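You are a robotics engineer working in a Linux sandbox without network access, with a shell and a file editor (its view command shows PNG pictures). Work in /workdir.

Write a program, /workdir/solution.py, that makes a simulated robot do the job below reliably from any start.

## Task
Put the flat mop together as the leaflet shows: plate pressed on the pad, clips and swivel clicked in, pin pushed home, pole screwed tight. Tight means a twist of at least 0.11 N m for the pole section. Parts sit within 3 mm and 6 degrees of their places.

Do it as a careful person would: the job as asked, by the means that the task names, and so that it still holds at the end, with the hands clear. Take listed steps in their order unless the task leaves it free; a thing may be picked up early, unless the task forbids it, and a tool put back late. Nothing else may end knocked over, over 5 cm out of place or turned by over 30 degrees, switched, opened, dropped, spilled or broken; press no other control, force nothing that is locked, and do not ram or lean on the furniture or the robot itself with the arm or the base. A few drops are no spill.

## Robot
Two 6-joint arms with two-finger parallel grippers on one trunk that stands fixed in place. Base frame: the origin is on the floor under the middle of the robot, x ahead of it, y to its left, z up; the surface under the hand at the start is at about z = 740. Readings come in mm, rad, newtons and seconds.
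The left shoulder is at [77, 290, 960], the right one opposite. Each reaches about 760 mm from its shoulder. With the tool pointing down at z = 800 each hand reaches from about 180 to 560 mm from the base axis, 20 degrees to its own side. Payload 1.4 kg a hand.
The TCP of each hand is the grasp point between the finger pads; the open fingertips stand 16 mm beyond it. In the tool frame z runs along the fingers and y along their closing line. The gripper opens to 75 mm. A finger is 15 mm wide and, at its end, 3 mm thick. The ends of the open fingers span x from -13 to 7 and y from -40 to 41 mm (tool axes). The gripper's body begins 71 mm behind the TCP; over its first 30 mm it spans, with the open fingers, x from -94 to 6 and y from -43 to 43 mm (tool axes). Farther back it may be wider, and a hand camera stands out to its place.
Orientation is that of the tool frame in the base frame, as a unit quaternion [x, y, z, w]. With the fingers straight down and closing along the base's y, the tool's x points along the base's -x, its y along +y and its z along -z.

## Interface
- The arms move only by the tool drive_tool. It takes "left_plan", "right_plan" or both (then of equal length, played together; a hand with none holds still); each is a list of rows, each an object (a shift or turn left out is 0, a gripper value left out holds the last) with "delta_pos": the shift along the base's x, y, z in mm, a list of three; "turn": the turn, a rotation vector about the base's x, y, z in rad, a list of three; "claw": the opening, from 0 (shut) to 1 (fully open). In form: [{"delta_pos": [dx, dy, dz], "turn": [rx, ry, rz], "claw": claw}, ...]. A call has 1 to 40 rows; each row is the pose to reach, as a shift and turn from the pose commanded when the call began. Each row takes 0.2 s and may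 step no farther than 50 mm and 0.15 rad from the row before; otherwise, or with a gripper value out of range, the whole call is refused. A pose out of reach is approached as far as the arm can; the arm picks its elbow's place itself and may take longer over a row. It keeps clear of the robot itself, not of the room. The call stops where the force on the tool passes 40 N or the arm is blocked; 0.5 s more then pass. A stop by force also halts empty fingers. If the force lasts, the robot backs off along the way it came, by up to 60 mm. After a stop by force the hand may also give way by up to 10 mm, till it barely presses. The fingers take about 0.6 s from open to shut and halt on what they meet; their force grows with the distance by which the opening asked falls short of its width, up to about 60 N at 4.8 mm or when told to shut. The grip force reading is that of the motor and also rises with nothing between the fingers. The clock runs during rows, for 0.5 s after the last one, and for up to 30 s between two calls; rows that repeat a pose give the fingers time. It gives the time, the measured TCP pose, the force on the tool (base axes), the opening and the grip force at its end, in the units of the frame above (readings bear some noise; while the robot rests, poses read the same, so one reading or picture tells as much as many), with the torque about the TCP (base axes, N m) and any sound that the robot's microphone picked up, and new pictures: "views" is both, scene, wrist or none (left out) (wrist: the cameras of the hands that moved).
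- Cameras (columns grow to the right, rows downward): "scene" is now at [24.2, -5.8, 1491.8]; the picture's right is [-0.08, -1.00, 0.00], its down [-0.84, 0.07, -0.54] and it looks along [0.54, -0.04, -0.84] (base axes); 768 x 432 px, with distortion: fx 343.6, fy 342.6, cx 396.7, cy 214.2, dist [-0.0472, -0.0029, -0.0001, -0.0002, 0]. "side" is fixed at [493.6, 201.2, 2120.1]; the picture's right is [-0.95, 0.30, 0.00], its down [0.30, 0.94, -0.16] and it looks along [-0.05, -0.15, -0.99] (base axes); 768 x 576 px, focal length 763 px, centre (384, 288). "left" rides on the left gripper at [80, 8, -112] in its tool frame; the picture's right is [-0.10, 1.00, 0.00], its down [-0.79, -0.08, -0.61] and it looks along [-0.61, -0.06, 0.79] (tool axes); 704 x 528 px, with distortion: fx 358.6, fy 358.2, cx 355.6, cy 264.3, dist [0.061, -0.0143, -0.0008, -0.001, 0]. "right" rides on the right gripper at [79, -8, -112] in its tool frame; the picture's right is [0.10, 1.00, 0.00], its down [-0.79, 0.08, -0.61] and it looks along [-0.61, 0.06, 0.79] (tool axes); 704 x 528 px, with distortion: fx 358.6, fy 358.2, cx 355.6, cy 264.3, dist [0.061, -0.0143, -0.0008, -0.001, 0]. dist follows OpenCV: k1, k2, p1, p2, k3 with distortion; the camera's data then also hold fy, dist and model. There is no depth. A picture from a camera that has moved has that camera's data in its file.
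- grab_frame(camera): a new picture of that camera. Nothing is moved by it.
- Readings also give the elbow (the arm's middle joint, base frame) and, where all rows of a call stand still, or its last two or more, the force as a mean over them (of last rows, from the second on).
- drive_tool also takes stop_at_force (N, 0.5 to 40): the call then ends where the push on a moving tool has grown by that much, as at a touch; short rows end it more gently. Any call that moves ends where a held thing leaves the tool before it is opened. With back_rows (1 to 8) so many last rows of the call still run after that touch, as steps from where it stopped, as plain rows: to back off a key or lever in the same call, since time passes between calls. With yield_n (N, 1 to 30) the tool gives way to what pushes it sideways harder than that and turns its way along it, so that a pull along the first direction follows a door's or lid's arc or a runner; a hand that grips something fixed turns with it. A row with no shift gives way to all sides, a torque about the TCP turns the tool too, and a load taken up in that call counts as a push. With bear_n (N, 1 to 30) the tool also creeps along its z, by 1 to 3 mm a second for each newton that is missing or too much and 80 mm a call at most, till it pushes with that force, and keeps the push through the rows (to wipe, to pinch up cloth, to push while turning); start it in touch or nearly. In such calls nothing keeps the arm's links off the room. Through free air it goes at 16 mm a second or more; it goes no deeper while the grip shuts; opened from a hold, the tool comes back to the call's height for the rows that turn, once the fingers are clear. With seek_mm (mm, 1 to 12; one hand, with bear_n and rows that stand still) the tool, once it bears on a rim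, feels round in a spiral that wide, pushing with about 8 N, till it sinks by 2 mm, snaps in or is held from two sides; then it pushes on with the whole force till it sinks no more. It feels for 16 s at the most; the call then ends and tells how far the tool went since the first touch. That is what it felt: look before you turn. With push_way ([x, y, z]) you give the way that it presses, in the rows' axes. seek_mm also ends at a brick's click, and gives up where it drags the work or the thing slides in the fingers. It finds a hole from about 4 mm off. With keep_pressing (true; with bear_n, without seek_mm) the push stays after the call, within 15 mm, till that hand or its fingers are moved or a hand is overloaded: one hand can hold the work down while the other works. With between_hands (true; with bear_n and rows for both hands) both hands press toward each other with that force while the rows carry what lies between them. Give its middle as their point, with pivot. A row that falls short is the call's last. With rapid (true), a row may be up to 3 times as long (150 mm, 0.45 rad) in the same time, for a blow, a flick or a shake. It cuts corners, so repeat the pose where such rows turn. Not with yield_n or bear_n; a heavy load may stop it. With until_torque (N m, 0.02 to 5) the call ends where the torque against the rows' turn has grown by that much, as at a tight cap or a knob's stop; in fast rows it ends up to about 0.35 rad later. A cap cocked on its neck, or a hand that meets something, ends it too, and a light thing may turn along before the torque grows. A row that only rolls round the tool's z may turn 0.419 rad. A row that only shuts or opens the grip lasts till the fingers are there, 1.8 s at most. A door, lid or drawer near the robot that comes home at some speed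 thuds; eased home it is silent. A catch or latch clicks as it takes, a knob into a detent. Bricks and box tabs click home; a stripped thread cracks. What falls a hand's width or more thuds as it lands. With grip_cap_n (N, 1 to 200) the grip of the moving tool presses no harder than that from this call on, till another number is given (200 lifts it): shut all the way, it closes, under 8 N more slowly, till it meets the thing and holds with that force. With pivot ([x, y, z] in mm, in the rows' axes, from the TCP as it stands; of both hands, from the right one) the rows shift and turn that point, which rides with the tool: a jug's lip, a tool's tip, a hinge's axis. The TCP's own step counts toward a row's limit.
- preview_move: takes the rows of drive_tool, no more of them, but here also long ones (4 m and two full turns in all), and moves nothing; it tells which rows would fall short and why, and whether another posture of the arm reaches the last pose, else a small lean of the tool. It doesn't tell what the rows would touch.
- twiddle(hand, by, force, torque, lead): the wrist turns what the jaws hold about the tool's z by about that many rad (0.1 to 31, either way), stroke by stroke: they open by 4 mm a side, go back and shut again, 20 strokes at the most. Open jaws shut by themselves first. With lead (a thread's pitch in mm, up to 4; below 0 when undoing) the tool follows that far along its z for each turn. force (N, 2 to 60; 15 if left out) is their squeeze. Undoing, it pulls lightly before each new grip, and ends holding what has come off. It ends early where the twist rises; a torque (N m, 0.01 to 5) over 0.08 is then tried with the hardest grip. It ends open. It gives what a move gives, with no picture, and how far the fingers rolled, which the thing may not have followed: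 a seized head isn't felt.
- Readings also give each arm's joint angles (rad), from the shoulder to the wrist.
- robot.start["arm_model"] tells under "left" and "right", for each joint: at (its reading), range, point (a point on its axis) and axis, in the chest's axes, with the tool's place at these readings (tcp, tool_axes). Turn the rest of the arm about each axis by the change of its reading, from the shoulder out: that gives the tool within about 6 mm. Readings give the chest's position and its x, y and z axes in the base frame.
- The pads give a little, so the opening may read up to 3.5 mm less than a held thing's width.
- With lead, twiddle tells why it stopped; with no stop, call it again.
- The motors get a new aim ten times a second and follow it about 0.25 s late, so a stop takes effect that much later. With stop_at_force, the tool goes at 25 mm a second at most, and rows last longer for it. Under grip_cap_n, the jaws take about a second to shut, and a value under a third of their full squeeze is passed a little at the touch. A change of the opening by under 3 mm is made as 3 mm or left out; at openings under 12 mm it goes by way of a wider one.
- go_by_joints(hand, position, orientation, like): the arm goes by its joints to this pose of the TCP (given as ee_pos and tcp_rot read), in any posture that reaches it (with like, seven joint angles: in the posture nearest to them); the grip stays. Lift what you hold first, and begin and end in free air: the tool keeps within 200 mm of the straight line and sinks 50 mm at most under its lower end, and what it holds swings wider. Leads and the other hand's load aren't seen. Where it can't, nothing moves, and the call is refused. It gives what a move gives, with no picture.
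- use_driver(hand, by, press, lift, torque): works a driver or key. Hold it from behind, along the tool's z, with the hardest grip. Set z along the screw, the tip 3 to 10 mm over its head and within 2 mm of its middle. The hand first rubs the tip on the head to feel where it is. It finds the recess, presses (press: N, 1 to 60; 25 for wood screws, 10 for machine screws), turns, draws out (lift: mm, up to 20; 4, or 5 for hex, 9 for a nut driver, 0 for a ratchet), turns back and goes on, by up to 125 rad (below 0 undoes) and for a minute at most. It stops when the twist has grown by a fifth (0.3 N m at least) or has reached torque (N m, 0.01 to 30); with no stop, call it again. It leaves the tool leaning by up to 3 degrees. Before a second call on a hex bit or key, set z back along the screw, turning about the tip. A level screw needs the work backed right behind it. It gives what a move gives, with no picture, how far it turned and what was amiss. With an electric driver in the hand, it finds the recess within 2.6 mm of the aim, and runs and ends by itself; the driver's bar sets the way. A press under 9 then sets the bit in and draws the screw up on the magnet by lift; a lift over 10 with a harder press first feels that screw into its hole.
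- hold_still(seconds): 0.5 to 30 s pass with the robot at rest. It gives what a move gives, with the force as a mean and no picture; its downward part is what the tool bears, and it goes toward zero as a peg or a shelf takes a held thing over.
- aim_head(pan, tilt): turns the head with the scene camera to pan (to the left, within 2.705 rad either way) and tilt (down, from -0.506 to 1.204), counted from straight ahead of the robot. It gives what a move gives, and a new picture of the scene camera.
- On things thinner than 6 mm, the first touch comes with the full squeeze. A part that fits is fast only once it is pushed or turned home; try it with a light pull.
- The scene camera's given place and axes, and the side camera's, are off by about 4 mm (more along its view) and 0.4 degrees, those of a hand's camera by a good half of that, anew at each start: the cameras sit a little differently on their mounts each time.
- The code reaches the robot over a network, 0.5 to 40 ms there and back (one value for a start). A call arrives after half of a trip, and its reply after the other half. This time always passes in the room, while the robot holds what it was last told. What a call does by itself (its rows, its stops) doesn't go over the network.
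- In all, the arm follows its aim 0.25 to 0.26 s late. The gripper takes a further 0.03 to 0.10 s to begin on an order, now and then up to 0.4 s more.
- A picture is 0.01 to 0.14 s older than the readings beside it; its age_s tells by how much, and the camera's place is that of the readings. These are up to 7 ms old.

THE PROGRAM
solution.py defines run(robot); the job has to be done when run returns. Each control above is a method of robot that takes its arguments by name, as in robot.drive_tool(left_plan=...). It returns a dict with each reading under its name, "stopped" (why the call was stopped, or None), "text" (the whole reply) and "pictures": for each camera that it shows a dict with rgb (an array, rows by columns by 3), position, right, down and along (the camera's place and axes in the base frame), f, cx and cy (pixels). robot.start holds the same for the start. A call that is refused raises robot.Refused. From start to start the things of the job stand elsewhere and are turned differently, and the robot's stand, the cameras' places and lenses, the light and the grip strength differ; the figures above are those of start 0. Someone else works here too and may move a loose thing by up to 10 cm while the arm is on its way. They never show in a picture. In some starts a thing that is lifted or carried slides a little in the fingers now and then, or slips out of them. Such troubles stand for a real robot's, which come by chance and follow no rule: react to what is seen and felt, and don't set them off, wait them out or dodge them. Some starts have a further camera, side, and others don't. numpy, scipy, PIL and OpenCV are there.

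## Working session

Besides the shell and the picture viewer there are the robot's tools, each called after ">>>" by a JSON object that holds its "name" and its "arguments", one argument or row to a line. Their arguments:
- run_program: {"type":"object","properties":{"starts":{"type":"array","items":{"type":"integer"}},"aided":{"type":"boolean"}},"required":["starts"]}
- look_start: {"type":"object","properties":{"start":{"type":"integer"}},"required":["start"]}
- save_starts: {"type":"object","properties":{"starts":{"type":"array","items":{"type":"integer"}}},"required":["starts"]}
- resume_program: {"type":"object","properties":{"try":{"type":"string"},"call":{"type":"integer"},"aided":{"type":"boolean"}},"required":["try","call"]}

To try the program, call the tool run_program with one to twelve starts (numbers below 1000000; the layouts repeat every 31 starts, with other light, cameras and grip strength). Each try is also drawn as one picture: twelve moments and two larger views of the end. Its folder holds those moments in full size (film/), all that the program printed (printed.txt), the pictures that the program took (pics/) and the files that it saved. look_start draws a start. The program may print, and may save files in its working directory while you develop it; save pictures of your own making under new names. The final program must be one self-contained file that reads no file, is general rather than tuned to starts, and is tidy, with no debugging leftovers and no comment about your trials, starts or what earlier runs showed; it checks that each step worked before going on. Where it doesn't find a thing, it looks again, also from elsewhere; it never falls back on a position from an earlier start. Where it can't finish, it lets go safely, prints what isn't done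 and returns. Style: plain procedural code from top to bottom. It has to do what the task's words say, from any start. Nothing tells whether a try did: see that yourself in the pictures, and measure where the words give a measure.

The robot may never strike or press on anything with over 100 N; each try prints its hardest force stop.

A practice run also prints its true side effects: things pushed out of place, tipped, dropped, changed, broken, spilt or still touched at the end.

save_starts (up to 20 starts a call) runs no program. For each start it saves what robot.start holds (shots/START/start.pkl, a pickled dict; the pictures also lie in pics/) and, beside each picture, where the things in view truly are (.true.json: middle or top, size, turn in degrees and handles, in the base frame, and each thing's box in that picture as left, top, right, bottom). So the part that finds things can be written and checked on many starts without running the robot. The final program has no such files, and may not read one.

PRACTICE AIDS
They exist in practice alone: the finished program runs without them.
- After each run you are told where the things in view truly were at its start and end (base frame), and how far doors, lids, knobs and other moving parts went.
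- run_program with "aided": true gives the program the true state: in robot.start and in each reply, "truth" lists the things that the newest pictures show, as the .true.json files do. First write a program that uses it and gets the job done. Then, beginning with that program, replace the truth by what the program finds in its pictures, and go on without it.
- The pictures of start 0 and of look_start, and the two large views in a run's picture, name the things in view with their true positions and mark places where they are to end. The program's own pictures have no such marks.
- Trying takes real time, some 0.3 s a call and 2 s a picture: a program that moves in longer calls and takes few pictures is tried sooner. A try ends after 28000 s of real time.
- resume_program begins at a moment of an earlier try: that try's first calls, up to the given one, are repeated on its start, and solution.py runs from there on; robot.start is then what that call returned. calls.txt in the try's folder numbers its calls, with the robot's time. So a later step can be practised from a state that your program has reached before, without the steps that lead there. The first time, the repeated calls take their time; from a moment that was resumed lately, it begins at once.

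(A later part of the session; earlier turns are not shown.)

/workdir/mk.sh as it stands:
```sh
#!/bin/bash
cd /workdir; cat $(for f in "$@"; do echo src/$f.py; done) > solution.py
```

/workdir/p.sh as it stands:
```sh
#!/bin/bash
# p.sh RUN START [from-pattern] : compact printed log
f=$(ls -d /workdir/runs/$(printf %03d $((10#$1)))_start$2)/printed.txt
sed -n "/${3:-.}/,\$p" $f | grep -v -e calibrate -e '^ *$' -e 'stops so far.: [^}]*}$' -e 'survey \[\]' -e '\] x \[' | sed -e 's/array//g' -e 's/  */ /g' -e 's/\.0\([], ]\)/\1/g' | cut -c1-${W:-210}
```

```bash
cd /workdir; for s in 0 13; do echo == $s; W=190 ./p.sh 26 $s 'STEP pin' | grep -v -e spot -e 'load pin' -e route -e 'at grasp' -e gripped | tail -22; done
```

```text
== 0
[551 t=657] STEP pin
[555 t=664] plan pin right final 16 tilts [20.06 20. ] [379.94 -12.32 791.5 ]
[566 t=682] seat pin 0.83 0.73 [ 1.38 -53.21 -0.15 0.15 -0.22 0.27] sd [0.14 0.17 1.34] [0.07 0.07 0.15]
[566 t=682] hold 15.339847400787255 True 0.21964739224431903 48.61952564325558 [ 23. 72. 46. 65. 45. -16.]
[575 t=698] seat pin 0.58 0.63 [ -1.09 -45.43 0.68 -0. -0.1 0.24] sd [0.13 0.16 0.29] [0.07 0.09 0.14]
[591 t=715] close_in 5 [-0.28 -0.75 -0.85] 1.548518350058907
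[594 t=716] seat pin 0.58 0.63 [ 0.72 -29.02 0.46 -0.18 -0.28 -0.14] sd [0.25 0.17 0.27] [0.07 0.06 0.11]
[594 t=716] <plate [414, -27, 761] -111 0> <socket [414, -27, 819] -111 0> <pin [378, -14, 792] -111 0>
[597 t=718] seat pin 0.58 0.63 [ 0.46 -28.41 -0.06 0.03 -0.09 -0.25] sd [0.26 0.18 0.27] [0.07 0.06 0.11]
[597 t=718] press 3 [-2.5 0.7 0.2] [ 3.3 -1.1 16.8] <plate [414, -27, 761] -111 0> <pin [379, -14, 791] -111 0>
[600 t=720] seat pin 0.58 0.62 [ 0.46 -28.5 -0.07 -0.06 -0.11 -0.26] sd [0.25 0.17 0.27] [0.07 0.06 0.12]
[600 t=720] press 5 [-5.3 3. 0.5] [ 4.6 -1.5 19.6] <plate [414, -27, 761] -111 0> <pin [379, -14, 791] -111 0>
[601 t=722] REPLY drive_tool None {'left hand out of reach, approached as far as the arm can': 'row 3 (row 3: the arm would meet the other arm; short by 10 mm and 0.035 rad)'}
[601 t=722] TROUBLE row 3 (row 3: the arm would meet the other arm; short by 10 mm and 0.035 rad)
real time 634 cpu 29 calls 602 pictures 112
== 13
[347 t=453] STEP pin
[351 t=460] plan pin right final 16 tilts [19.96 20. ] [366.98 -26.55 791.5 ]
[367 t=483] seat pin 0.84 0.61 [ 0.58 -50.96 -1.22 0.39 0.04 -0.35] sd [0.15 0.17 1.35] [0.09 0.08 0.17]
[367 t=483] hold 18.42642906370417 True 0.22870514238012302 61.38849215568052 [ 25. 75. 46. 78. 49. -11.]
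[377 t=498] seat pin 0.68 0.6 [ 0.38 -45.28 -1.32 -0.47 -0.25 0.34] sd [0.16 0.17 0.43] [0.09 0.11 0.4 ]
[384 t=506] close_in 2 [ 0.06 0.15 -0.16] 2.6226416246984003
[387 t=507] seat pin 0.7 0.6 [ 0.25 -28.81 0.59 0.14 0.05 -0.12] sd [0.27 0.17 0.34] [0.07 0.09 0.2 ]
[387 t=507] <plate [388, -34, 761] 70 0> <socket [388, -34, 819] 71 0> <pin [352, -21, 792] -110 0>
[390 t=509] seat pin 0.69 0.61 [ 0.27 -28.71 0.49 -0.01 0.03 -0. ] sd [0.27 0.17 0.35] [0.07 0.09 0.19]
[390 t=509] press 3 [-3.3 1.8 0.5] [ 4.2 -2.2 15.4] <plate [388, -34, 761] 70 0> <pin [352, -21, 792] -110 0>
[393 t=511] seat pin 0.7 0.61 [ 0.16 -28.21 0.41 -0.24 0.17 -0.14] sd [0.27 0.17 0.33] [0.07 0.09 0.19]
[393 t=511] press 5 [-3.8 3.1 -0.4] [ 4.3 -2. 19.9] <plate [388, -34, 761] 70 0> <pin [353, -21, 791] -110 0>
[396 t=513] seat pin 0.69 0.62 [ 0.17 -26.86 0.33 0.07 0.27 -0.27] sd [0.28 0.17 0.35] [0.07 0.09 0.19]
[396 t=513] press 7 [-4.9 2.2 0.1] [ 6.8 -1.5 23.5] <plate [388, -34, 761] 70 0> <pin [354, -22, 791] -110 1>
[399 t=515] seat pin 0.69 0.62 [ 0.3 -26.18 0.39 -0.05 0.19 -0.12] sd [0.3 0.18 0.34] [0.07 0.09 0.19]
[399 t=515] press 9 [-8.2 2.2 -0.5] [ 5.7 -1.7 25.9] <plate [388, -34, 761] 70 0> <pin [355, -22, 791] -110 0>
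[402 t=516] seat pin 0.62 0.62 [ 0.42 -23.63 0.42 -0.08 0.17 0.08] sd [0.28 0.18 0.38] [0.06 0.09 0.19]
[402 t=516] press 11 [-8.4 3.1 -3.6] [ 7.1 -2.5 28.2] <plate [388, -34, 761] 70 0> <pin [357, -23, 791] -110 0>
[403 t=518] REPLY drive_tool None {'left hand out of reach, approached as far as the arm can': 'row 1 (row 1: the arm would meet the other arm; short by 7 mm and 0.035 rad)'}
[403 t=518] TROUBLE row 1 (row 1: the arm would meet the other arm; short by 7 mm and 0.035 rad)
real time 475 cpu 22 calls 404 pictures 105
```

```bash
cd /workdir; for s in 12 7; do echo == $s; W=190 ./p.sh 26 $s 'STEP pin' | grep -v -e spot -e 'load pin' -e route -e 'at grasp' -e gripped -e 'seat pin' | tail -26; done
```

```text
== 12
[340 t=436] STEP pin
[345 t=448] plan pin right final 16 tilts [34.98 35. ] [380.26 27.06 791.5 ]
[357 t=465] hold 20.706375003626974 True 0.1831408136953338 55.80211757780525 [ 24. 68. 51. 74. 66. -11.]
[379 t=494] close_in 3 [0.08 0.24 0.2 ] 1.7503547138620346
[382 t=496] <plate [397, 21, 761] -109 0> <socket [397, 21, 819] 71 0> <pin [361, 33, 791] -109 1>
[385 t=498] press 3 [-2.1 0.3 -0.8] [ 1.4 -0.3 16.5] <plate [397, 21, 761] -109 0> <pin [361, 33, 791] -109 1>
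[388 t=499] press 5 [-4.1 2.6 -0.6] [ 4. -1.2 20.1] <plate [397, 21, 761] -109 0> <pin [361, 33, 791] -109 1>
[391 t=501] press 7 [-6. 1.6 -1.3] [ 4.6 -0.9 24.1] <plate [397, 21, 761] -109 0> <pin [362, 33, 791] -109 1>
[394 t=503] press 9 [-7.3 3.1 -0.1] [ 5.6 -2.3 27. ] <plate [397, 21, 761] -109 0> <pin [363, 32, 791] -109 1>
[397 t=504] press 11 [-8.6 2.5 -1. ] [ 7.1 -2.3 30.5] <plate [397, 20, 761] -109 0> <pin [365, 31, 791] -109 1>
[400 t=506] press 13 [-8.8 4.1 -0.9] [ 5.4 -1.7 27.8] <plate [397, 20, 761] -109 0> <pin [370, 30, 791] -109 1>
[403 t=508] press 15 [-9.6 4.6 -2.5] [ 8. -2.8 28.2] <plate [398, 20, 761] -109 0> <pin [378, 27, 791] -110 1>
[413 t=527] squeeze [(0.21, 'left', ([-0.59, 0. , -0.81])), (0.32, 'left', ([-0.64, 0. , -0.77])), (0.49, 'left', ([-0.53, 0. , -0.85]))] 8
[424 t=541] at [-1.73 -0.17 -1.66 0.11 0.37 0.01] <plate [398, 20, 761] -109 0> <socket [397, 20, 819] 71 2> <pin [378, 27, 790] -110 3>
[426 t=547] cap 10 58.4 [] <plate [395, 21, 761] -108 1> <socket [394, 21, 819] 72 1> <pin [376, 27, 791] -109 1>
[428 t=548] cap 15 57 [] <plate [395, 21, 761] -108 2> <socket [394, 21, 819] 72 2> <pin [377, 26, 791] -109 1>
[430 t=550] cap 20 53.2 [] <plate [394, 21, 761] -107 2> <socket [393, 21, 819] 73 2> <pin [379, 26, 791] -109 1>
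[432 t=551] cap 25 47.5 [] <plate [390, 22, 761] -107 1> <socket [390, 22, 819] 73 1> <pin [381, 25, 791] -109 1>
[434 t=552] cap 32 47.3 [] <plate [390, 22, 761] -107 1> <socket [390, 22, 819] 73 1> <pin [381, 25, 791] -109 1>
[436 t=554] cap 40 47.3 [] <plate [390, 22, 761] -107 1> <socket [390, 22, 819] 73 1> <pin [381, 25, 791] -109 1>
[438 t=557] STEP pole
[443 t=570] plan pole right final 22 tilts [59.98 60. ] [399.66 20.16 841.5 ]
[454 t=583] TROUBLE the right hand doesn't hold the pole
real time 540 cpu 30 calls 455 pictures 128
== 7
[350 t=465] STEP pin
[356 t=486] plan pin right final 16 tilts [20.15 20. ] [380.71 68.32 791.5 ]
[372 t=512] hold 18.40988414696798 True 0.21836399930430117 64.96279462544874 [ 13. 63. 64. 72. 48. -43.]
[394 t=541] close_in 3 [-0.06 -0.15 -0.64] 1.4600138195801569
[397 t=542] <plate [404, 54, 761] -111 0> <socket [424, 96, 787] -110 108> <pin [369, 68, 792] -111 1>
[400 t=544] press 3 [-3.4 3.1 0.5] [ 2.7 1. 16. ] <plate [404, 54, 761] -111 0> <pin [370, 67, 791] -111 1>
[403 t=545] press 5 [-5.6 1.7 -0.4] [ 1.8 0.8 18.8] <plate [405, 54, 761] -111 0> <pin [370, 67, 791] -110 1>
[406 t=547] press 7 [-6. 1.6 -0.5] [ 1.7 0.4 19.8] <plate [405, 54, 761] -111 0> <pin [370, 67, 791] -111 1>
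[409 t=549] press 9 [-8.3 2.6 -1.1] [ 1.8 0.7 23.4] <plate [405, 54, 761] -111 0> <pin [371, 66, 791] -111 1>
[412 t=550] press 11 [-8.1 3.9 -0.9] [ 3.9 -1.1 23.8] <plate [410, 50, 761] -110 0> <pin [379, 61, 791] -112 1>
[415 t=552] press 13 [-9.3 6.7 0.3] [ 7.6 -1.8 24. ] <plate [410, 50, 761] -110 0> <pin [383, 60, 791] -111 1>
[425 t=572] squeeze [(0.19, 'left', ([-0.59, 0. , -0.81])), (0.32, 'left', ([-0.64, 0. , -0.77])), (0.47, 'left', ([-0.53, 0. , -0.85]))] 10
[436 t=586] at [-0.6 0.08 -0.77 -0.14 0.2 0.11] <plate [411, 48, 761] -110 0> <socket [430, 91, 787] -114 108> <pin [383, 59, 791] -111 1>
[438 t=592] cap 10 67.6 [] <plate [409, 49, 761] -109 0> <socket [427, 92, 787] -112 108> <pin [382, 59, 792] -112 4>
[440 t=593] cap 15 66.7 [] <plate [409, 49, 761] -109 0> <socket [427, 92, 787] -111 107> <pin [383, 59, 792] -112 4>
[442 t=594] cap 20 58 [] <plate [406, 50, 761] -108 0> <socket [423, 94, 787] -108 107> <pin [387, 57, 792] -113 4>
[444 t=596] cap 25 56.8 [] <plate [406, 50, 761] -108 0> <socket [423, 94, 787] -108 107> <pin [388, 57, 792] -112 4>
[446 t=597] cap 32 56.8 [] <plate [406, 50, 761] -108 0> <socket [423, 94, 787] -109 107> <pin [388, 57, 792] -112 4>
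[448 t=598] cap 40 56.8 [] <plate [406, 50, 761] -108 0> <socket [423, 94, 787] -109 107> <pin [388, 57, 792] -112 4>
[450 t=601] STEP pole
[455 t=614] plan pole right final 22 tilts [60.02 60. ] [405.59 54.28 841.5 ]
[467 t=627] TROUBLE the right hand doesn't hold the pole
real time 563 cpu 34 calls 468 pictures 135
```

```bash
cd /workdir && ls && wc -l src/*.py && cat b.sh p.sh && cat src/j_steps.py
```

```text
__pycache__
b.sh
c1.py
c2.py
cal_0.pkl
cal_12.pkl
cal_5.pkl
cal_7.pkl
chk.py
dev.py
ed.py
ed1.py
ed2.py
ed3.py
ed4.py
ed5.py
ed6.py
ed7.py
ed8.py
ed9.py
g1.pkl
g1.py
g2.pkl
g2.py
g3.py
g4.pkl
g4.py
g5.py
geo.py
k1.py
k2.py
k3.py
k4.py
lg.py
mk.sh
mock.py
mont.py
p.sh
pics
res.py
runs
s1.py
shots
solution.py
src
start0
t1.py
t10.py
t11.py
t12.py
t13.py
t14.py
t15.py
t16.py
t17.py
t18.py
t19.py
t2.py
t20.py
t21.py
t22.py
t23.py
t24.py
t25.py
t26.py
t27.py
t3.py
t4.py
t5.py
t6.py
t7.py
t8.py
t9.py
tab.py
v
viz.py
   211 src/a_kin.py
   105 src/b_parts.py
    86 src/b_shapes.py
   219 src/c_plan.py
   193 src/d_vision.py
    40 src/e1.py
    43 src/e2.py
    32 src/e3.py
    35 src/e4.py
    26 src/e5.py
    13 src/e6.py
    35 src/e7.py
    70 src/e8.py
    32 src/e9.py
   242 src/e_robot.py
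   211 src/f_see.py
   267 src/g_find.py
   183 src/h_grasp.py
   180 src/i_handle.py
   320 src/j_steps.py
   140 src/old_kin.py
    99 src/x_dev.py
    21 src/x_dog.py
    71 src/x_log.py
  2874 total
#!/bin/bash
cd /workdir; ./mk.sh a_kin b_shapes b_parts c_plan d_vision e_robot f_see g_find h_grasp i_handle j_steps x_dog x_log "$@"; python3 -m py_compile solution.py && python3 -m pyflakes solution.py 2>/dev/null | head
#!/bin/bash
# p.sh RUN START [from-pattern] : compact printed log
f=$(ls -d /workdir/runs/$(printf %03d $((10#$1)))_start$2)/printed.txt
sed -n "/${3:-.}/,\$p" $f | grep -v -e calibrate -e '^ *$' -e 'stops so far.: [^}]*}$' -e 'survey \[\]' -e '\] x \[' | sed -e 's/array//g' -e 's/  */ /g' -e 's/\.0\([], ]\)/\1/g' | cut -c1-${W:-210}


# ---------------------------------------------------------------- the steps of the leaflet

FORK_SEAT = pose(None, (0, 0, 3.5))
SEATS = {"clip": [pose(None, (s * SLOT_AT, 0, PLATE_TOP - 7.3)) for s in (1, -1)], "fork": [FORK_SEAT],
         "socket": [shifted(FORK_SEAT, (HOLE_AT - 14) * UP)],
         "pin": [pose(spin(2, a)) @ pose(None, (0, -13, 3.5 + HOLE_AT)) for a in (0, math.pi)],
         "pole": [shifted(FORK_SEAT, (HOLE_AT + 70 - 20) * UP)]}
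HOLD, BRACE = 30.0, 13.0


def prepare():
    clear_the_view()
    call("aim_head", pan=0.0, tilt=1.0)
    view = head_view()
    find_table(view)
    missing = survey(view, THINGS)
    note('survey', missing, S['dbg'])
    plate_may_have_moved(2.0, 0.5)
    for hand in HANDS:
        calibrate(hand)
    for name in missing:
        if name in PARTS:
            hunt(name, view)
    note('x', (S['x'][:28] * np.tile(np.r_[1, 1, 1, [57.3] * 11], 2)).round(1))


def watch(hand, point, name, toward, distance=(200, 280), slope=(35, 55)):
    """Bring the other hand's camera to see a point where this hand works. Tells whether it could."""
    S["busy"].add(hand)
    q, _ = viewpoint(OTHER[hand], point, name, distance, slope=slope, toward=toward)
    if q is not None:
        travel(OTHER[hand], q, 75.0)
        S["busy"].add(OTHER[hand])
    return q is not None


def clear_off(name, room):
    """Move the small parts aside that lie on the plate or the pad or right beside it."""
    for part in SMALL_PARTS:
        points = apply(inv(S["at"][name]), apply(S["at"][part], form_of(part)["core"]))
        if (np.abs(points[:, :2]) < np.add(corners_of(name).max(0)[:2], room)).all(1).any():
            move_aside(part)


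def lay_plate():
    clear_off("plate", 8)
    clear_off("pad", 12)
    inspect("pad")
    hand, goal = fetch("plate", lambda: twins("plate", shifted(level(S["at"]["pad"], TABLE), PAD_TOP * UP)))
    seat, other = inv(level(S["at"]["pad"], TABLE)) @ goal, OTHER[hand]
    carry(hand, shifted(goal, 30 * UP))
    end = goal[:3, 0] * np.sign(goal[1, 0] * SIDE[other])
    watching = watch(hand, goal[:3, 3] + 125 * end, "plate", 0.7 * EX - end, (220, 300))
    outside = (lambda: hand_view(other)) if watching else head_view
    own, side = hand_view(hand), dict(outside(), loose=belief(4, 0.6) if watching else belief(8, 0.5))
    pad = body([(FORMS["pad"], np.eye(4))], S["at"]["pad"], belief((4, 4, 1.5), (0.3, 0.3, 1.5)))
    plate, pad = fit([own, side], [held_body(hand), pad], surroundings("plate", "pad"), (16, 12, 9, 7, 5, 3, 2, 2))
    note('hover', watching, round(plate['score'], 2), round(pad['score'], 2), round(pad['count']), D(twist(plate['T'], pad['T'] @ seat)), np.sqrt(np.diag(pad['cov']))[:3], truly('pad', 'plate'))
    if pad["score"] < 0.4:
        raise Trouble("the pad isn't where it was seen")
    goal = pad["T"] @ seat
    note_grip(hand, plate["T"])
    reach(hand, tool_for(hand, shifted(goal, 13 * UP)), 1.5, 2)
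    plate = fit([dict(outside(), T=side["T"])], [held_body(hand)], surroundings("plate", "pad"))[0]
    note('plate', round(plate['score'], 2), D(twist(plate['T'], goal)), D(twist(plate['T'], S['at']['plate'])), truly('pad', 'plate'))
    note_grip(hand, plate["T"])
    close_in(hand, tool_for(hand, goal), -UP, 0.7)
    advance(hand, -7 * UP, 5)
    plate = fit([dict(outside(), T=side["T"])], [held_body(hand)], surroundings("plate", "pad"))[0]
    note('landed', round(plate['score'], 2), D(twist(plate['T'], goal)), S['force'][hand], truly('pad', 'plate'))
    T = tool(hand)
    press(hand, T, -24 * UP, ramp=6)
    press(hand, T, 0 * UP, ramp=8)
    slide(hand, shifted(T, 25 * UP), free=False)
    view = dict(outside(), T=side["T"])
    plate = fit([view], [held_body(hand)], surroundings("plate", "pad"))[0]
    left = fit_one(view, FORMS["pad"], pad["T"], belief(1, 0.3), [(FORMS["plate"], plate["T"])], (4, 3, 2))
    note('lifted', round(plate['score'], 2), round(left['score'], 2), round(left['count']), truly('pad', 'plate'))
    S["seat"]["pad"] = inv(seat)
    S["busy"].clear()


def bench_cost(places):
    """How awkward it is for the later steps to have the mop lie at these places."""
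    turn = wrap(np.arctan2(places[:, 1, 0], places[:, 0, 0]) - heading(BENCH), math.pi)
    return (np.linalg.norm((places[:, :2, 3] - BENCH[:2, 3]) / (40, 55), axis=1) ** 2 + (turn / 0.2) ** 2
            + 0.6 * mop_room_cost(places, ("plate", "pad")))


def move_to_bench():
    """Set the mop down where both hands can work on it."""
    hand = holder_of("plate")
    if hand is None:
        if bench_cost(S["at"]["plate"][None])[0] < 4:
            return
        hand, _ = fetch("plate", lambda: twins("plate", BENCH))
    places = np.array([pose(spin(2, a + half) @ BENCH[:3, :3], BENCH[:3, 3] + (x, y, 0)) for x in range(-75, 121, 15)
                       for y in range(-140, 101, 20) for a in (-0.3, -0.15, 0, 0.15, 0.3, 0.45) for half in (0, math.pi)])
    cost = bench_cost(places) + 0.2 * np.abs(wrap(np.arctan2(places[:, 1, 0], places[:, 0, 0]) - heading(S["at"]["plate"])))
    T = tool_for(hand, places)
    for poses in (T, shifted(T, 25 * UP), shifted(T, -STANDOFF * T[:, :3, 2])):
        cost[~joints_for(hand, poses, 0.07)[1]] = np.inf
    note('bench', places[cost.argmin()][:3, 3], np.degrees(heading(places[cost.argmin()])), cost.min())
    set_down(hand, places[cost.argmin()] if np.isfinite(cost.min()) else level(S["at"]["plate"], plate_height()))


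def sight_seat(hand, seat, learn=False):
    """Measure the held part against the mop, with the other hand's camera too if that is near. Gives the part's goal."""
    views, name = [hand_view(hand)], S["load"][hand][0]
    if learn:
        sight_plate(views[0])
        put(name, tool(hand) @ S["load"][hand][1])
    others, mop = surroundings(name, "plate", *S["seat"]), body(mop_pieces(), S["at"]["plate"], belief((2.5, 2.5, 2), (0.4, 0.4, 0.7)))
    if OTHER[hand] in S["busy"]:
        views.append(dict(hand_view(OTHER[hand]), loose=belief(5, 1.2)))
        fit(views[1:], [dict(mop, prior=belief(0.1, 0.01))], others + [(form_of(name), S["at"][name])], (24, 16, 10, 7, 5))
    held, mop = fit(views, [held_body(hand), mop], others)
    note_grip(hand, held["T"])
    note('seat', name, round(held['score'], 2), round(mop['score'], 2), D(twist(inv(mop['T'] @ seat) @ held['T'], np.eye(4))), 'sd', np.sqrt(np.diag(held['cov']))[:3], np.sqrt(np.diag(mop['cov']))[:3])
    if mop["score"] > 0.5:
        put("plate", mop["T"])
    return mop["T"] @ seat


def settle_mop(mm=3.0, degrees=0.7):
    put("plate", level(S["at"]["plate"], plate_height()))
    plate_may_have_moved(mm, degrees)


def shows(hand, T, point):
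    """Whether a hand's camera has a point in sight past its shut fingers, for an array of tool poses, and the sight lines."""
    camera = T @ S["mount"][hand]
    seen = (inv(camera) @ np.r_[point, 1])[:, :3]
    across, down = seen[:, 0] / np.maximum(seen[:, 2], 1), seen[:, 1] / np.maximum(seen[:, 2], 1)
    free = (np.abs(across) < 0.75) & (np.abs(down) < 0.55) & ((down < -0.15) | (np.abs(across) > 0.25 + 0.3 * down))
    return free, (point - camera[:, :3, 3]) / np.linalg.norm(seen, axis=1)[:, None]


def hold_down(hand, sweep, point, way):
    """Set shut fingers on the plate where they can hold it against a push and see a point, clear of the other hand's postures."""
    rng, n, plate = S["rng"], 16000, S["at"]["plate"]
    along = rng.uniform(35, 108, n)
    tips = apply(plate, np.column_stack([along * np.sign(plate[1, 0] * SIDE[hand]), rng.uniform(-28, 28, n), np.full(n, PLATE_TOP)]))
    R = spin(2, rng.uniform(-math.pi, math.pi, n)) @ spin(1, rng.uniform(0.1, 0.85, n)) @ spin(2, rng.uniform(-math.pi, math.pi, n)) @ TOOL_DOWN
    T = pose(R, tips - R @ (1, 0, 15) + UP * (5.6 * np.abs(R[:, 2, :1]) + 2.8 * np.abs(R[:, 2, 1:2])))
    q, ok = joints_for(hand, T, 0.1)
    above, ok_above = joints_for(hand, shifted(T, 25 * UP), 0.05)
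    T, q, above, along = (a[ok & ok_above] for a in (T, q, above, along))
    in_view, sight = shows(hand, T, point)
    holding = bearable(hand, q, -HOLD * UP - BRACE * way) * (0.58 * HOLD + BRACE) * (1 - along / 175)
    cost = -np.minimum(holding, 20) + 6 * ~in_view + 12 * np.maximum(0, 0.1 - sight @ way) + 4 * (sight @ way) ** 2
    best, now = np.argsort(cost)[:2500], S["q"][OTHER[hand]]
    for other in sweep:
        S["q"][OTHER[hand]] = other
        for postures, skip in ((q, ("plate",)), (above, ())):
            best = best[clearance(hand, postures[best], 0.0, skip=skip) > 10][:400] if len(best) else best
    S["q"][OTHER[hand]] = now
    best = best[clearance(hand, q[best], 0.0, alone=True) > -2] if len(best) else best
    if not len(best):
        raise Trouble("no room to hold the mop down")
    note('hold', holding[best[0]], in_view[best[0]], sight[best[0]] @ way, along[best[0]], np.degrees(q[best[0]]).round())
    S["busy"].update(HANDS)
    set_grip(hand, 0.0)
    travel(hand, above[best[0]])
    reach(hand, shifted(T[best[0]], 5 * UP), 2.0, 1)
    slide(hand, shifted(T[best[0]], -3 * UP), 4.0, free=False)
    rest = tool(hand)
    press(hand, rest, -10 * UP)
    return rest


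def lift_off(hand, rest):
    press(hand, rest, 0 * UP, ramp=6)
    slide(hand, shifted(tool(hand), 35 * UP), free=False)


def short_of(name, goal):
    """How far a part still has to go into its seat, and how far it is off that line."""
    off, way = goal[:3, 3] - S["at"][name][:3, 3], way_in(name, goal)
    return off @ way, np.linalg.norm(off - (off @ way) * way)


def start_pin():
    """Push the pin about halfway in while the other hand holds the mop."""
    inspect("plate")
    seats = [T for seat in SEATS["pin"] for T in twins("pin", seat)]
    hand, goal = fetch("pin", lambda: [S["at"]["plate"] @ seat @ pose(None, (0, -12, 0)) for seat in seats], 40)
    seat, other = min(seats, key=lambda T: np.abs(S["at"]["plate"] @ T - goal).sum()), OTHER[hand]
    way = goal[:3, 1]
    carry(hand, shifted(S["at"]["plate"] @ seat, -50 * way))
    goal = sight_seat(hand, seat, True)
    rest = hold_down(other, [posture(hand, tool_for(hand, shifted(goal, -k * way))) for k in (50, 32, 14)], goal[:3, 3] - 5 * way, way)
    for _ in range(3):
        reach(hand, tool_for(hand, shifted(goal, -44 * way)), 1.5, 2)
        goal = sight_seat(hand, seat)
        close_in(hand, tool_for(hand, shifted(goal, -33 * way)), way, 0.8)
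        advance(hand, 6 * way, 3)
        goal = sight_seat(hand, seat)
        note(truly('plate', 'pin', 'socket'))
        if short_of("pin", goal)[1] < 1.5:
            break
    for force in range(3, 23, 2):
        left, aside = short_of("pin", goal)
        if left < 17 or aside > 3:
            break
        send({hand: (lean(hand, tool_for(hand, shifted(goal, -left * way)), force * way), None),
              other: (lean(other, rest, -min(HOLD, 10 + 2 * force) * UP - min(BRACE, 0.7 * force) * way), None)})
        goal = sight_seat(hand, seat)
        note('press', force, S['force'][hand], S['force'][other], truly('plate', 'pin'))
    send({hand: (lean(hand, tool(hand), 0 * UP, ramp=8), None), other: (lean(other, rest, -10 * UP, ramp=8), None)})
    goal = sight_seat(hand, seat)
    left, aside = short_of("pin", goal)
    let_go(hand)
    lift_off(other, rest)
    S["busy"].clear()
    settle_mop()
    put("pin", S["at"]["plate"] @ seat @ pose(None, (0, -left, 0)))
    return left


def squeeze_pose(left):
    """A hand and a tool pose (in the plate's frame) whose fingers close on the pin's head and, beside its hole, on the fork."""
    seat, choices = min(SEATS["pin"], key=lambda T: np.linalg.norm((S["at"]["plate"] @ T - S["at"]["pin"])[:3, 3])), []
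    way = (S["at"]["plate"] @ seat)[:3, 1]
    for hand in HANDS:
        for slant in np.radians(np.r_[-56:-15:4, 16:57:4]):
            for flip in (0, math.pi):
                R = spin(1, slant) @ spin(2, flip) @ TOOL_DOWN
                local = seat @ pose(R, (0, (5 - left) / 2, 0) - R @ (1, 0, 15 + 6.3))
                T = S["at"]["plate"] @ local
                q, ok = joints_for(hand, np.array([T, shifted(T, -STANDOFF * T[:3, 2]), shifted(T, left / 2 * way)]), 0.05)
                if ok.all() and min(clearance(hand, q[:2], min(75, 58 + left), alone=True).min(), clearance(hand, q[2], 47.0, skip=("pin", "fork"), alone=True)[0]) > 0.5:
                    margin = np.minimum(q[0] - Q_LOW, Q_HIGH - q[0])
                    choices.append((2 * np.exp(-margin / 0.15).sum() + 4 * abs(abs(slant) - 0.65), hand, local))
    note('squeeze', [(round(c[0], 2), c[1], c[2][:3, 2]) for c in sorted(choices, key=lambda c: c[0])[:3]], len(choices))
    if not choices:
        raise Trouble("no room to push the pin home")
    return min(choices, key=lambda choice: choice[0])[1:]


def push_pin():
    left = start_pin()
    inspect("plate")
    seat = min(SEATS["pin"], key=lambda T: np.linalg.norm((S["at"]["plate"] @ T - S["at"]["pin"])[:3, 3]))
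    hand, local = squeeze_pose(left)
    T = S["at"]["plate"] @ local
    travel(hand, posture(hand, shifted(T, -STANDOFF * T[:3, 2])), min(75, 58 + left))
    for standoff in (16, 0):
        result = spot_plate(hand_view(hand))
        if result is None:
            raise Trouble("the mop isn't where it was seen")
        T = result["T"] @ local
        reach(hand, shifted(T, -standoff * T[:3, 2]), 2.0 if standoff else 0.8, 1 if standoff else 5)
    hand_view(hand)
    note('at', D(twist(tool(hand), T)), truly('plate', 'pin', 'socket'))
    for cap in (10, 15, 20, 25, 32, 40):
        set_grip(hand, 0.0, grip_cap_n=cap)
        hand_view(hand)
        note('cap', cap, S['opening'][hand], S['sounds'], truly('plate', 'pin', 'socket'))
    set_grip(hand, 62.0, grip_cap_n=200)
    slide(hand, shifted(tool(hand), -STANDOFF * T[:3, 2]))
    S["seat"]["pin"] = seat
    settle_mop(6, 1)


def push_in(name, seats, depth, firm=True):
    inspect("plate")
    hand, goal = fetch(name, lambda: [T for seat in seats for T in twins(name, S["at"]["plate"] @ seat)], depth=depth + 22)
    seat = min((T for seat in seats for T in twins(name, seat)), key=lambda T: np.abs(S["at"]["plate"] @ T - goal).sum())
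    carry(hand, shifted(S["at"]["plate"] @ seat, (depth + 20) * UP))
    goal = sight_seat(hand, seat, True)
    for attempt in range(6):
        reach(hand, tool_for(hand, shifted(goal, (depth + 12) * UP)), 1.5, 2)
        goal = sight_seat(hand, seat)
        close_in(hand, tool_for(hand, shifted(goal, depth * UP)), -UP, 0.6)
        advance(hand, -10 * UP, 5)
        note('down', D(twist(S['at'][name], goal)), S['force'][hand])
        if S["at"][name][2, 3] - goal[2, 3] < depth - 2:
            slide(hand, tool_for(hand, shifted(goal, -UP)), 3.0, free=False)
        goal = sight_seat(hand, seat)
        if S["at"][name][2, 3] - goal[2, 3] < depth - 2.5:
            break
    S["sounds"].clear()
    for force in (4, 8, 12, 16, 20, 25, 32) if firm else (3, 6):
        T = tool_for(hand, shifted(goal, UP * (S["at"][name][2, 3] - goal[2, 3]) / 2))
        press(hand, T, -force * UP)
        note('press', force, D(twist(S['at'][name], goal)), S['force'][hand])
        if S["sounds"]:
            break
    press(hand, tool(hand), 0 * UP, ramp=8)
    sight_seat(hand, seat)
    let_go(hand)
    hand_view(hand)
    note(truly('plate', kind_of(name)))
    S["seat"][name] = seat
    put("plate", S["at"]["plate"])
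    plate_may_have_moved(2, 0.5)
    return seat


def recover():
    S["busy"].clear()
    for hand in sorted(HANDS, key=lambda hand: S["load"][hand] is not None):
        back_off(hand)
    look_round()
    inspect("plate")


def attempt(step, *arguments):
    for number in range(6):
        try:
            if number:
                recover()
            note('STEP', step.__name__, arguments[:1])
            return step(*arguments)
        except Trouble as trouble:
            note('TROUBLE', trouble)
    raise Trouble("gave up")
```

```bash
cd /workdir && cat src/e_robot.py src/e5.py
```

```text
# ---------------------------------------------------------------- moving the arms
# The arms are commanded by joint angles, which are turned into rows of the nominal tool pose.


def call(control, **arguments):
    reply = getattr(S["robot"], control)(**arguments)
    take_readings(reply)
    return reply


def read_pose(reply, hand):
    return pose(Rotation.from_quat(reply[hand + "_tcp_rot"]).as_matrix(), reply[hand + "_ee_pos"])


def take_readings(reply):
    for hand in HANDS:
        if hand + "_ee_pos" in reply:
            S["read"][hand] = read_pose(reply, hand)
            S["q"][hand] = (np.delete(reply[hand + "_joint angles"], 2) + nominal_joints(hand, S["read"][hand])[0]) / 2
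            S["opening"][hand] = reply[hand + "_opening"]
            S["force"][hand] = np.array(reply[hand + "_contact_force"])
            S["torque"][hand] = np.array(reply[hand + "_wrist_torque"])
            if S["load"][hand]:
                put(S["load"][hand][0], tool(hand) @ S["load"][hand][1])
    S["sounds"] += [str(reply["heard"])] if reply.get("heard") else []


def put(name, T):
    """Note where a thing is; what sits on the plate goes with it."""
    S["at"][name] = T
    if name == "plate":
        for part, seat in S["seat"].items():
            S["at"][part] = T @ seat


def holder_of(name):
    return next((hand for hand in HANDS if S["load"][hand] and S["load"][hand][0] == name), None)


def tool(hand):
    return tool_at(hand, S["q"][hand])


def send(plans, **options):
    """Play joint rows {hand: (rows, opening)}; an opening of None holds the grip."""
    length = max(len(rows) for rows, _ in plans.values())
    for first in range(0, length, 40):
        arguments, ends = {}, {}
        for hand, (rows, opening) in plans.items():
            part = np.asarray(rows)[np.minimum(np.arange(first, min(first + 40, length)), len(rows) - 1)]
            steps = [twist(T, S["aim"][hand]) for T in chain(hand, part)[4]]
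            grip = {} if opening is None else {"claw": float(np.clip(opening / 75, 0, 1))}
            arguments[hand + "_plan"] = [{"delta_pos": d[:3].tolist(), "turn": d[3:].tolist(), **grip} for d in steps]
            ends[hand] = part[-1]
        reply = call("drive_tool", **arguments, **options)
        short = [str(value) for key, value in reply.items() if "out of reach" in key]
        for hand in plans:
            S["cmd"][hand] = S["q"][hand] if reply["stopped"] or short else ends[hand]
            S["aim"][hand] = chain(hand, S["cmd"][hand])[4]
        if reply["stopped"] or short:
            raise Trouble(reply["stopped"] or short[0])


def timed(hand, path, speed):
    """Rows that follow a joint path from the present command at `speed` mm a row, easing in and out."""
    path = np.vstack([S["cmd"][hand], path])
    path = np.vstack([between(a, b, 0.02) for a, b in zip(path, path[1:])])
    T = chain(hand, path)[4]
    turn = np.arccos(np.clip((np.einsum("nij,nij->n", T[1:, :3, :3], T[:-1, :3, :3]) - 1) / 2, -1, 1))
    cost = np.maximum(np.linalg.norm(np.diff(T[:, :3, 3], axis=0), axis=1) / speed, turn / min(0.14, speed / 250))
    length = np.r_[0, np.cumsum(np.maximum(cost, np.abs(np.diff(path, axis=0)).max(1) / 0.16) + 1e-9)]
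    n = math.ceil(length[-1] + 1.5)
    pace = np.minimum(1, 0.4 * np.minimum(np.arange(1, n + 1), np.arange(n, 0, -1)))
    if pace.sum() < length[-1]:
        pace = np.insert(pace, n // 2, 1.0)
    at = np.cumsum(pace) * length[-1] / pace.sum()
    return np.column_stack([np.interp(at, length, path[:, j]) for j in range(6)])


def follow(hand, path, speed=40.0, opening=None, rest=0):
    rows = timed(hand, path, speed)
    send({hand: (np.vstack([rows] + [rows[-1]] * rest), opening)})


WEIGHTS = {"plate": 2.0, "pole": 0.8}
PARK = np.array([-1.5, -0.25, 1.5, 1.25, math.pi / 2, 0.0])


def park(hand):
    S["busy"].discard(hand)
    if np.abs(S["q"][hand] - PARK).max() > 0.1:
        follow(hand, route(hand, PARK, S["opening"][hand]), 42.0)


def travel(hand, goal, opening=None):
    """Go to a posture by a clear way; the other arm makes room first, unless it has work there."""
    if OTHER[hand] not in S["busy"]:
        park(OTHER[hand])
    path = route(hand, goal, max(S["opening"][hand], opening or 0))
    follow(hand, led(hand, path), 28.0 if S["load"][hand] else 42.0, opening, rest=1)
    if np.linalg.norm(tool(hand)[:3, 3] - tool_at(hand, goal)[:3, 3]) > 25:
        raise Trouble(f"the {hand} arm didn't get to its place")


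def give(hand, q, force, moment=(0, 0, 0)):
    """How far the joints' command has to lead for the tool to push (N) and twist (N m) like this."""
    return jacobian(hand, q).T @ np.r_[np.asarray(force) / 1000, moment] / STIFFNESS


def sag(hand, q):
    return give(hand, q, UP * WEIGHTS.get(S["load"][hand][0], 0.0)) if S["load"][hand] else np.zeros(6)


def led(hand, path):
    """Commands that make the joints follow a path in spite of their friction and the load."""
    lift, last, rows = sag(hand, path[-1]), S["q"][hand], []
    lag = np.clip(S["cmd"][hand] - last - lift, -1.4 * FRICTION, 1.4 * FRICTION)
    for q in path:
        moving = np.abs(q - last) > 0.007
        lag, last = np.where(moving, 0.85 * np.sign(q - last) * FRICTION, lag), np.where(moving, q, last)
        rows.append(q + lift + lag)
    return np.array(rows)


def posture(hand, T):
    q, ok = joints_for(hand, T, 0.0)
    if not ok:
        raise Trouble(f"out of the {hand} arm's reach")
    return q


def miss(hand, T):
    return np.linalg.norm(twist(T, tool(hand)) * (1, 1, 0.6, 40, 40, 40))


def slide(hand, T, speed=10.0, opening=None, free=True):
    """Move the tool along a straight line."""
    path = straight(hand, tool(hand), T, speed)
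    if path is None:
        raise Trouble(f"no straight way for the {hand} arm")
    if len(path) > 2:
        path = np.insert(path, -1, 0.3 * path[-2] + 0.7 * path[-1], axis=0)
    send({hand: (led(hand, path[1:]), opening)})
    if free and miss(hand, T) > 14:
        raise Trouble(f"something is in the {hand} hand's way")


def reach(hand, T, tolerance=0.7, tries=8, speed=10.0):
    """Bring the tool to a pose in free air, correcting by the readings."""
    if miss(hand, T) > 3.5:
        slide(hand, T, speed)
    goal = posture(hand, T)
    rest = goal + sag(hand, goal)
    for _ in range(tries):
        if miss(hand, T) < tolerance:
            break
        aim = np.clip(S["cmd"][hand] + 0.85 * (goal - S["q"][hand]), rest - 3 * FRICTION, rest + 3 * FRICTION)
        send({hand: (np.linspace(S["cmd"][hand], np.clip(aim, Q_LOW + 0.005, Q_HIGH - 0.005), 3)[1:], None)})
    return miss(hand, T)


def advance(hand, shift, rows=2):
    """Move the command on by a small shift, leaving the joints' lag as it is."""
    step = posture(hand, shifted(tool(hand), shift)) - S["q"][hand]
    send({hand: (np.linspace(S["cmd"][hand], S["cmd"][hand] + step, rows + 1)[1:], None)})


def close_in(hand, T, way, tolerance):
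    """Bring the tool along a straight way to just short of a pose; whenever it strays, it starts anew."""
    lead = np.zeros(3)
    for attempt in range(8):
        if attempt or (T[:3, 3] - tool(hand)[:3, 3]) @ way < 11:
            slide(hand, shifted(T, lead - 17 * way))
        slide(hand, shifted(T, lead - 6.5 * way), 4.0)
        for _ in range(8):
            off = T[:3, 3] - tool(hand)[:3, 3]
            aside = off - (off @ way) * way
            if np.linalg.norm(aside) > tolerance + 0.04 * attempt ** 2 + 0.2 * max(0, off @ way - 4):
                break
            if off @ way < 3:
                note('close_in', attempt, aside, off @ way)
                return
            advance(hand, 2 * way + 0.5 * aside)
        lead += aside / (attempt + 1.5)
    raise Trouble(f"the {hand} hand doesn't keep its line")


def set_grip(hand, opening, **options):
    send({hand: (np.array([S["cmd"][hand]] * 3), opening)}, **options)


def lean(hand, T, force, moment=(0, 0, 0), ramp=4.0, hold=2):
    """The rows that ask for a pose and, on top of it, a push (N) and a twist (N m) at the tool's point."""
    q = posture(hand, T)
    lead = give(hand, q, force, moment)
    d = twist(*chain(hand, np.array([q + lead, q]))[4])
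    lead /= max(1, np.linalg.norm(d[:3]) / MOST_LEAD[0], np.linalg.norm(d[3:]) / MOST_LEAD[1])
    goal = np.clip(q + sag(hand, q) + lead + np.clip(lead, -FRICTION, FRICTION), Q_LOW + 0.005, Q_HIGH - 0.005)
    A, B = chain(hand, np.array([S["cmd"][hand], goal]))[4]
    d = twist(B, A)
    count = math.ceil(max(1, np.linalg.norm(d[:3]) / (2 * ramp), np.linalg.norm(d[3:]) / (0.015 * ramp)))
    return np.vstack([np.linspace(S["cmd"][hand], goal, count + 1)[1:]] + [goal] * hold)


def press(hand, T, force, moment=(0, 0, 0), ramp=4.0, hold=2):
    send({hand: (lean(hand, T, force, moment, ramp, hold), None)})


def clear_the_view():
    """Raise both hands above everything and swing the arms out to the sides."""
    for stage in ("up", "out"):
        plans = {}
        for hand in HANDS:
            T = tool(hand)
            if stage == "up":
                out = unit((T[:3, 3] - arm_base(hand)) * (1, 1, 0))
                goal = turned(shifted(T, UP * (1085 - T[2, 3])), np.cross(out, UP) * 0.6, T[:3, 3] * (1, 1, 0) + 1085 * UP)
                d = twist(goal, T)
                path = joints_for(hand, np.array([nudged(T, d * np.r_[[k] * 3, [k ** 1.5] * 3]) for k in np.linspace(0.1, 1, 10)]))[0]
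                path = np.clip(path, Q_LOW + 0.02, Q_HIGH - 0.02)
            else:
                path = [np.r_[S["q"][hand][0], PARK[1:]], PARK]
            plans[hand] = (timed(hand, path, 40.0), 75.0)
        send(plans)


def begin(robot):
    degree = math.radians(1)
    mean = np.r_[0, 0, 0, np.array([0, -0.3, 0, 0.35, 0.3, 0, 0, 0, 0.03, 0.02, 0.7]) * degree]
    spread = np.diag(np.r_[1, 1, 1, np.array([0.2, 0.3, 0.6, 0.5, 0.5, 2.5, 2.5, 2, 0.03, 0.06, 0.2]) * degree] ** 2)
    shared = np.diag(np.r_[10, 10, 1.5, np.zeros(11)] ** 2)
    S.clear()
    S.update(robot=robot, at={}, seat={}, sounds=[], seen=set(), upset=set(), busy=set(), rng=np.random.default_rng(0), table=(pose(None, (450, 0, TABLE)), np.array([200.0, 450.0])),
             x=np.r_[mean, mean, 0, 0, 0], P=block_diag(np.block([[spread + shared, shared], [shared, spread + shared]]), np.eye(3)),
             **{key: {} for key in ("read", "q", "opening", "force", "torque", "gain", "mount", "used", "width")},
             load=dict.fromkeys(HANDS))
    take_readings(robot.start)
    S["aim"], S["cmd"] = dict(S["read"]), dict(S["q"])
    for hand in HANDS:
        S["mount"][hand] = inv(S["read"][hand]) @ camera_pose(robot.start["pictures"][hand])


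def run(robot):
    start_dog(); robot = Spy(robot); begin(robot)
    try:
        prepare()
        attempt(lay_plate)
        attempt(move_to_bench)
        seat = attempt(push_in, "clip1", SEATS["clip"], 8)
        attempt(push_in, "clip2", [T for T in SEATS["clip"] if T[0, 3] * seat[0, 3] < 0], 8)
        attempt(push_in, "fork", SEATS["fork"], 20.5)
        attempt(push_in, "socket", SEATS["socket"], 26, False)
        note('STEP pin')
        push_pin()
        note('STEP pole')
        inspect("plate")
        hand, goal = fetch("pole", lambda: twins("pole", S["at"]["plate"] @ SEATS["pole"][0]), 45)
        carry(hand, shifted(goal, 45 * UP))
        note('STEP watch')
        for slope in ((15, 25), (35, 50)):
            watch(hand, goal[:3, 3] + 35 * UP, "pole", -EY, (150, 200), slope)
            hand_view(OTHER[hand]); note(truly('section', 'socket'))
    except Trouble as e:
        note('TROUBLE', e)
    finally:
        finish()
```

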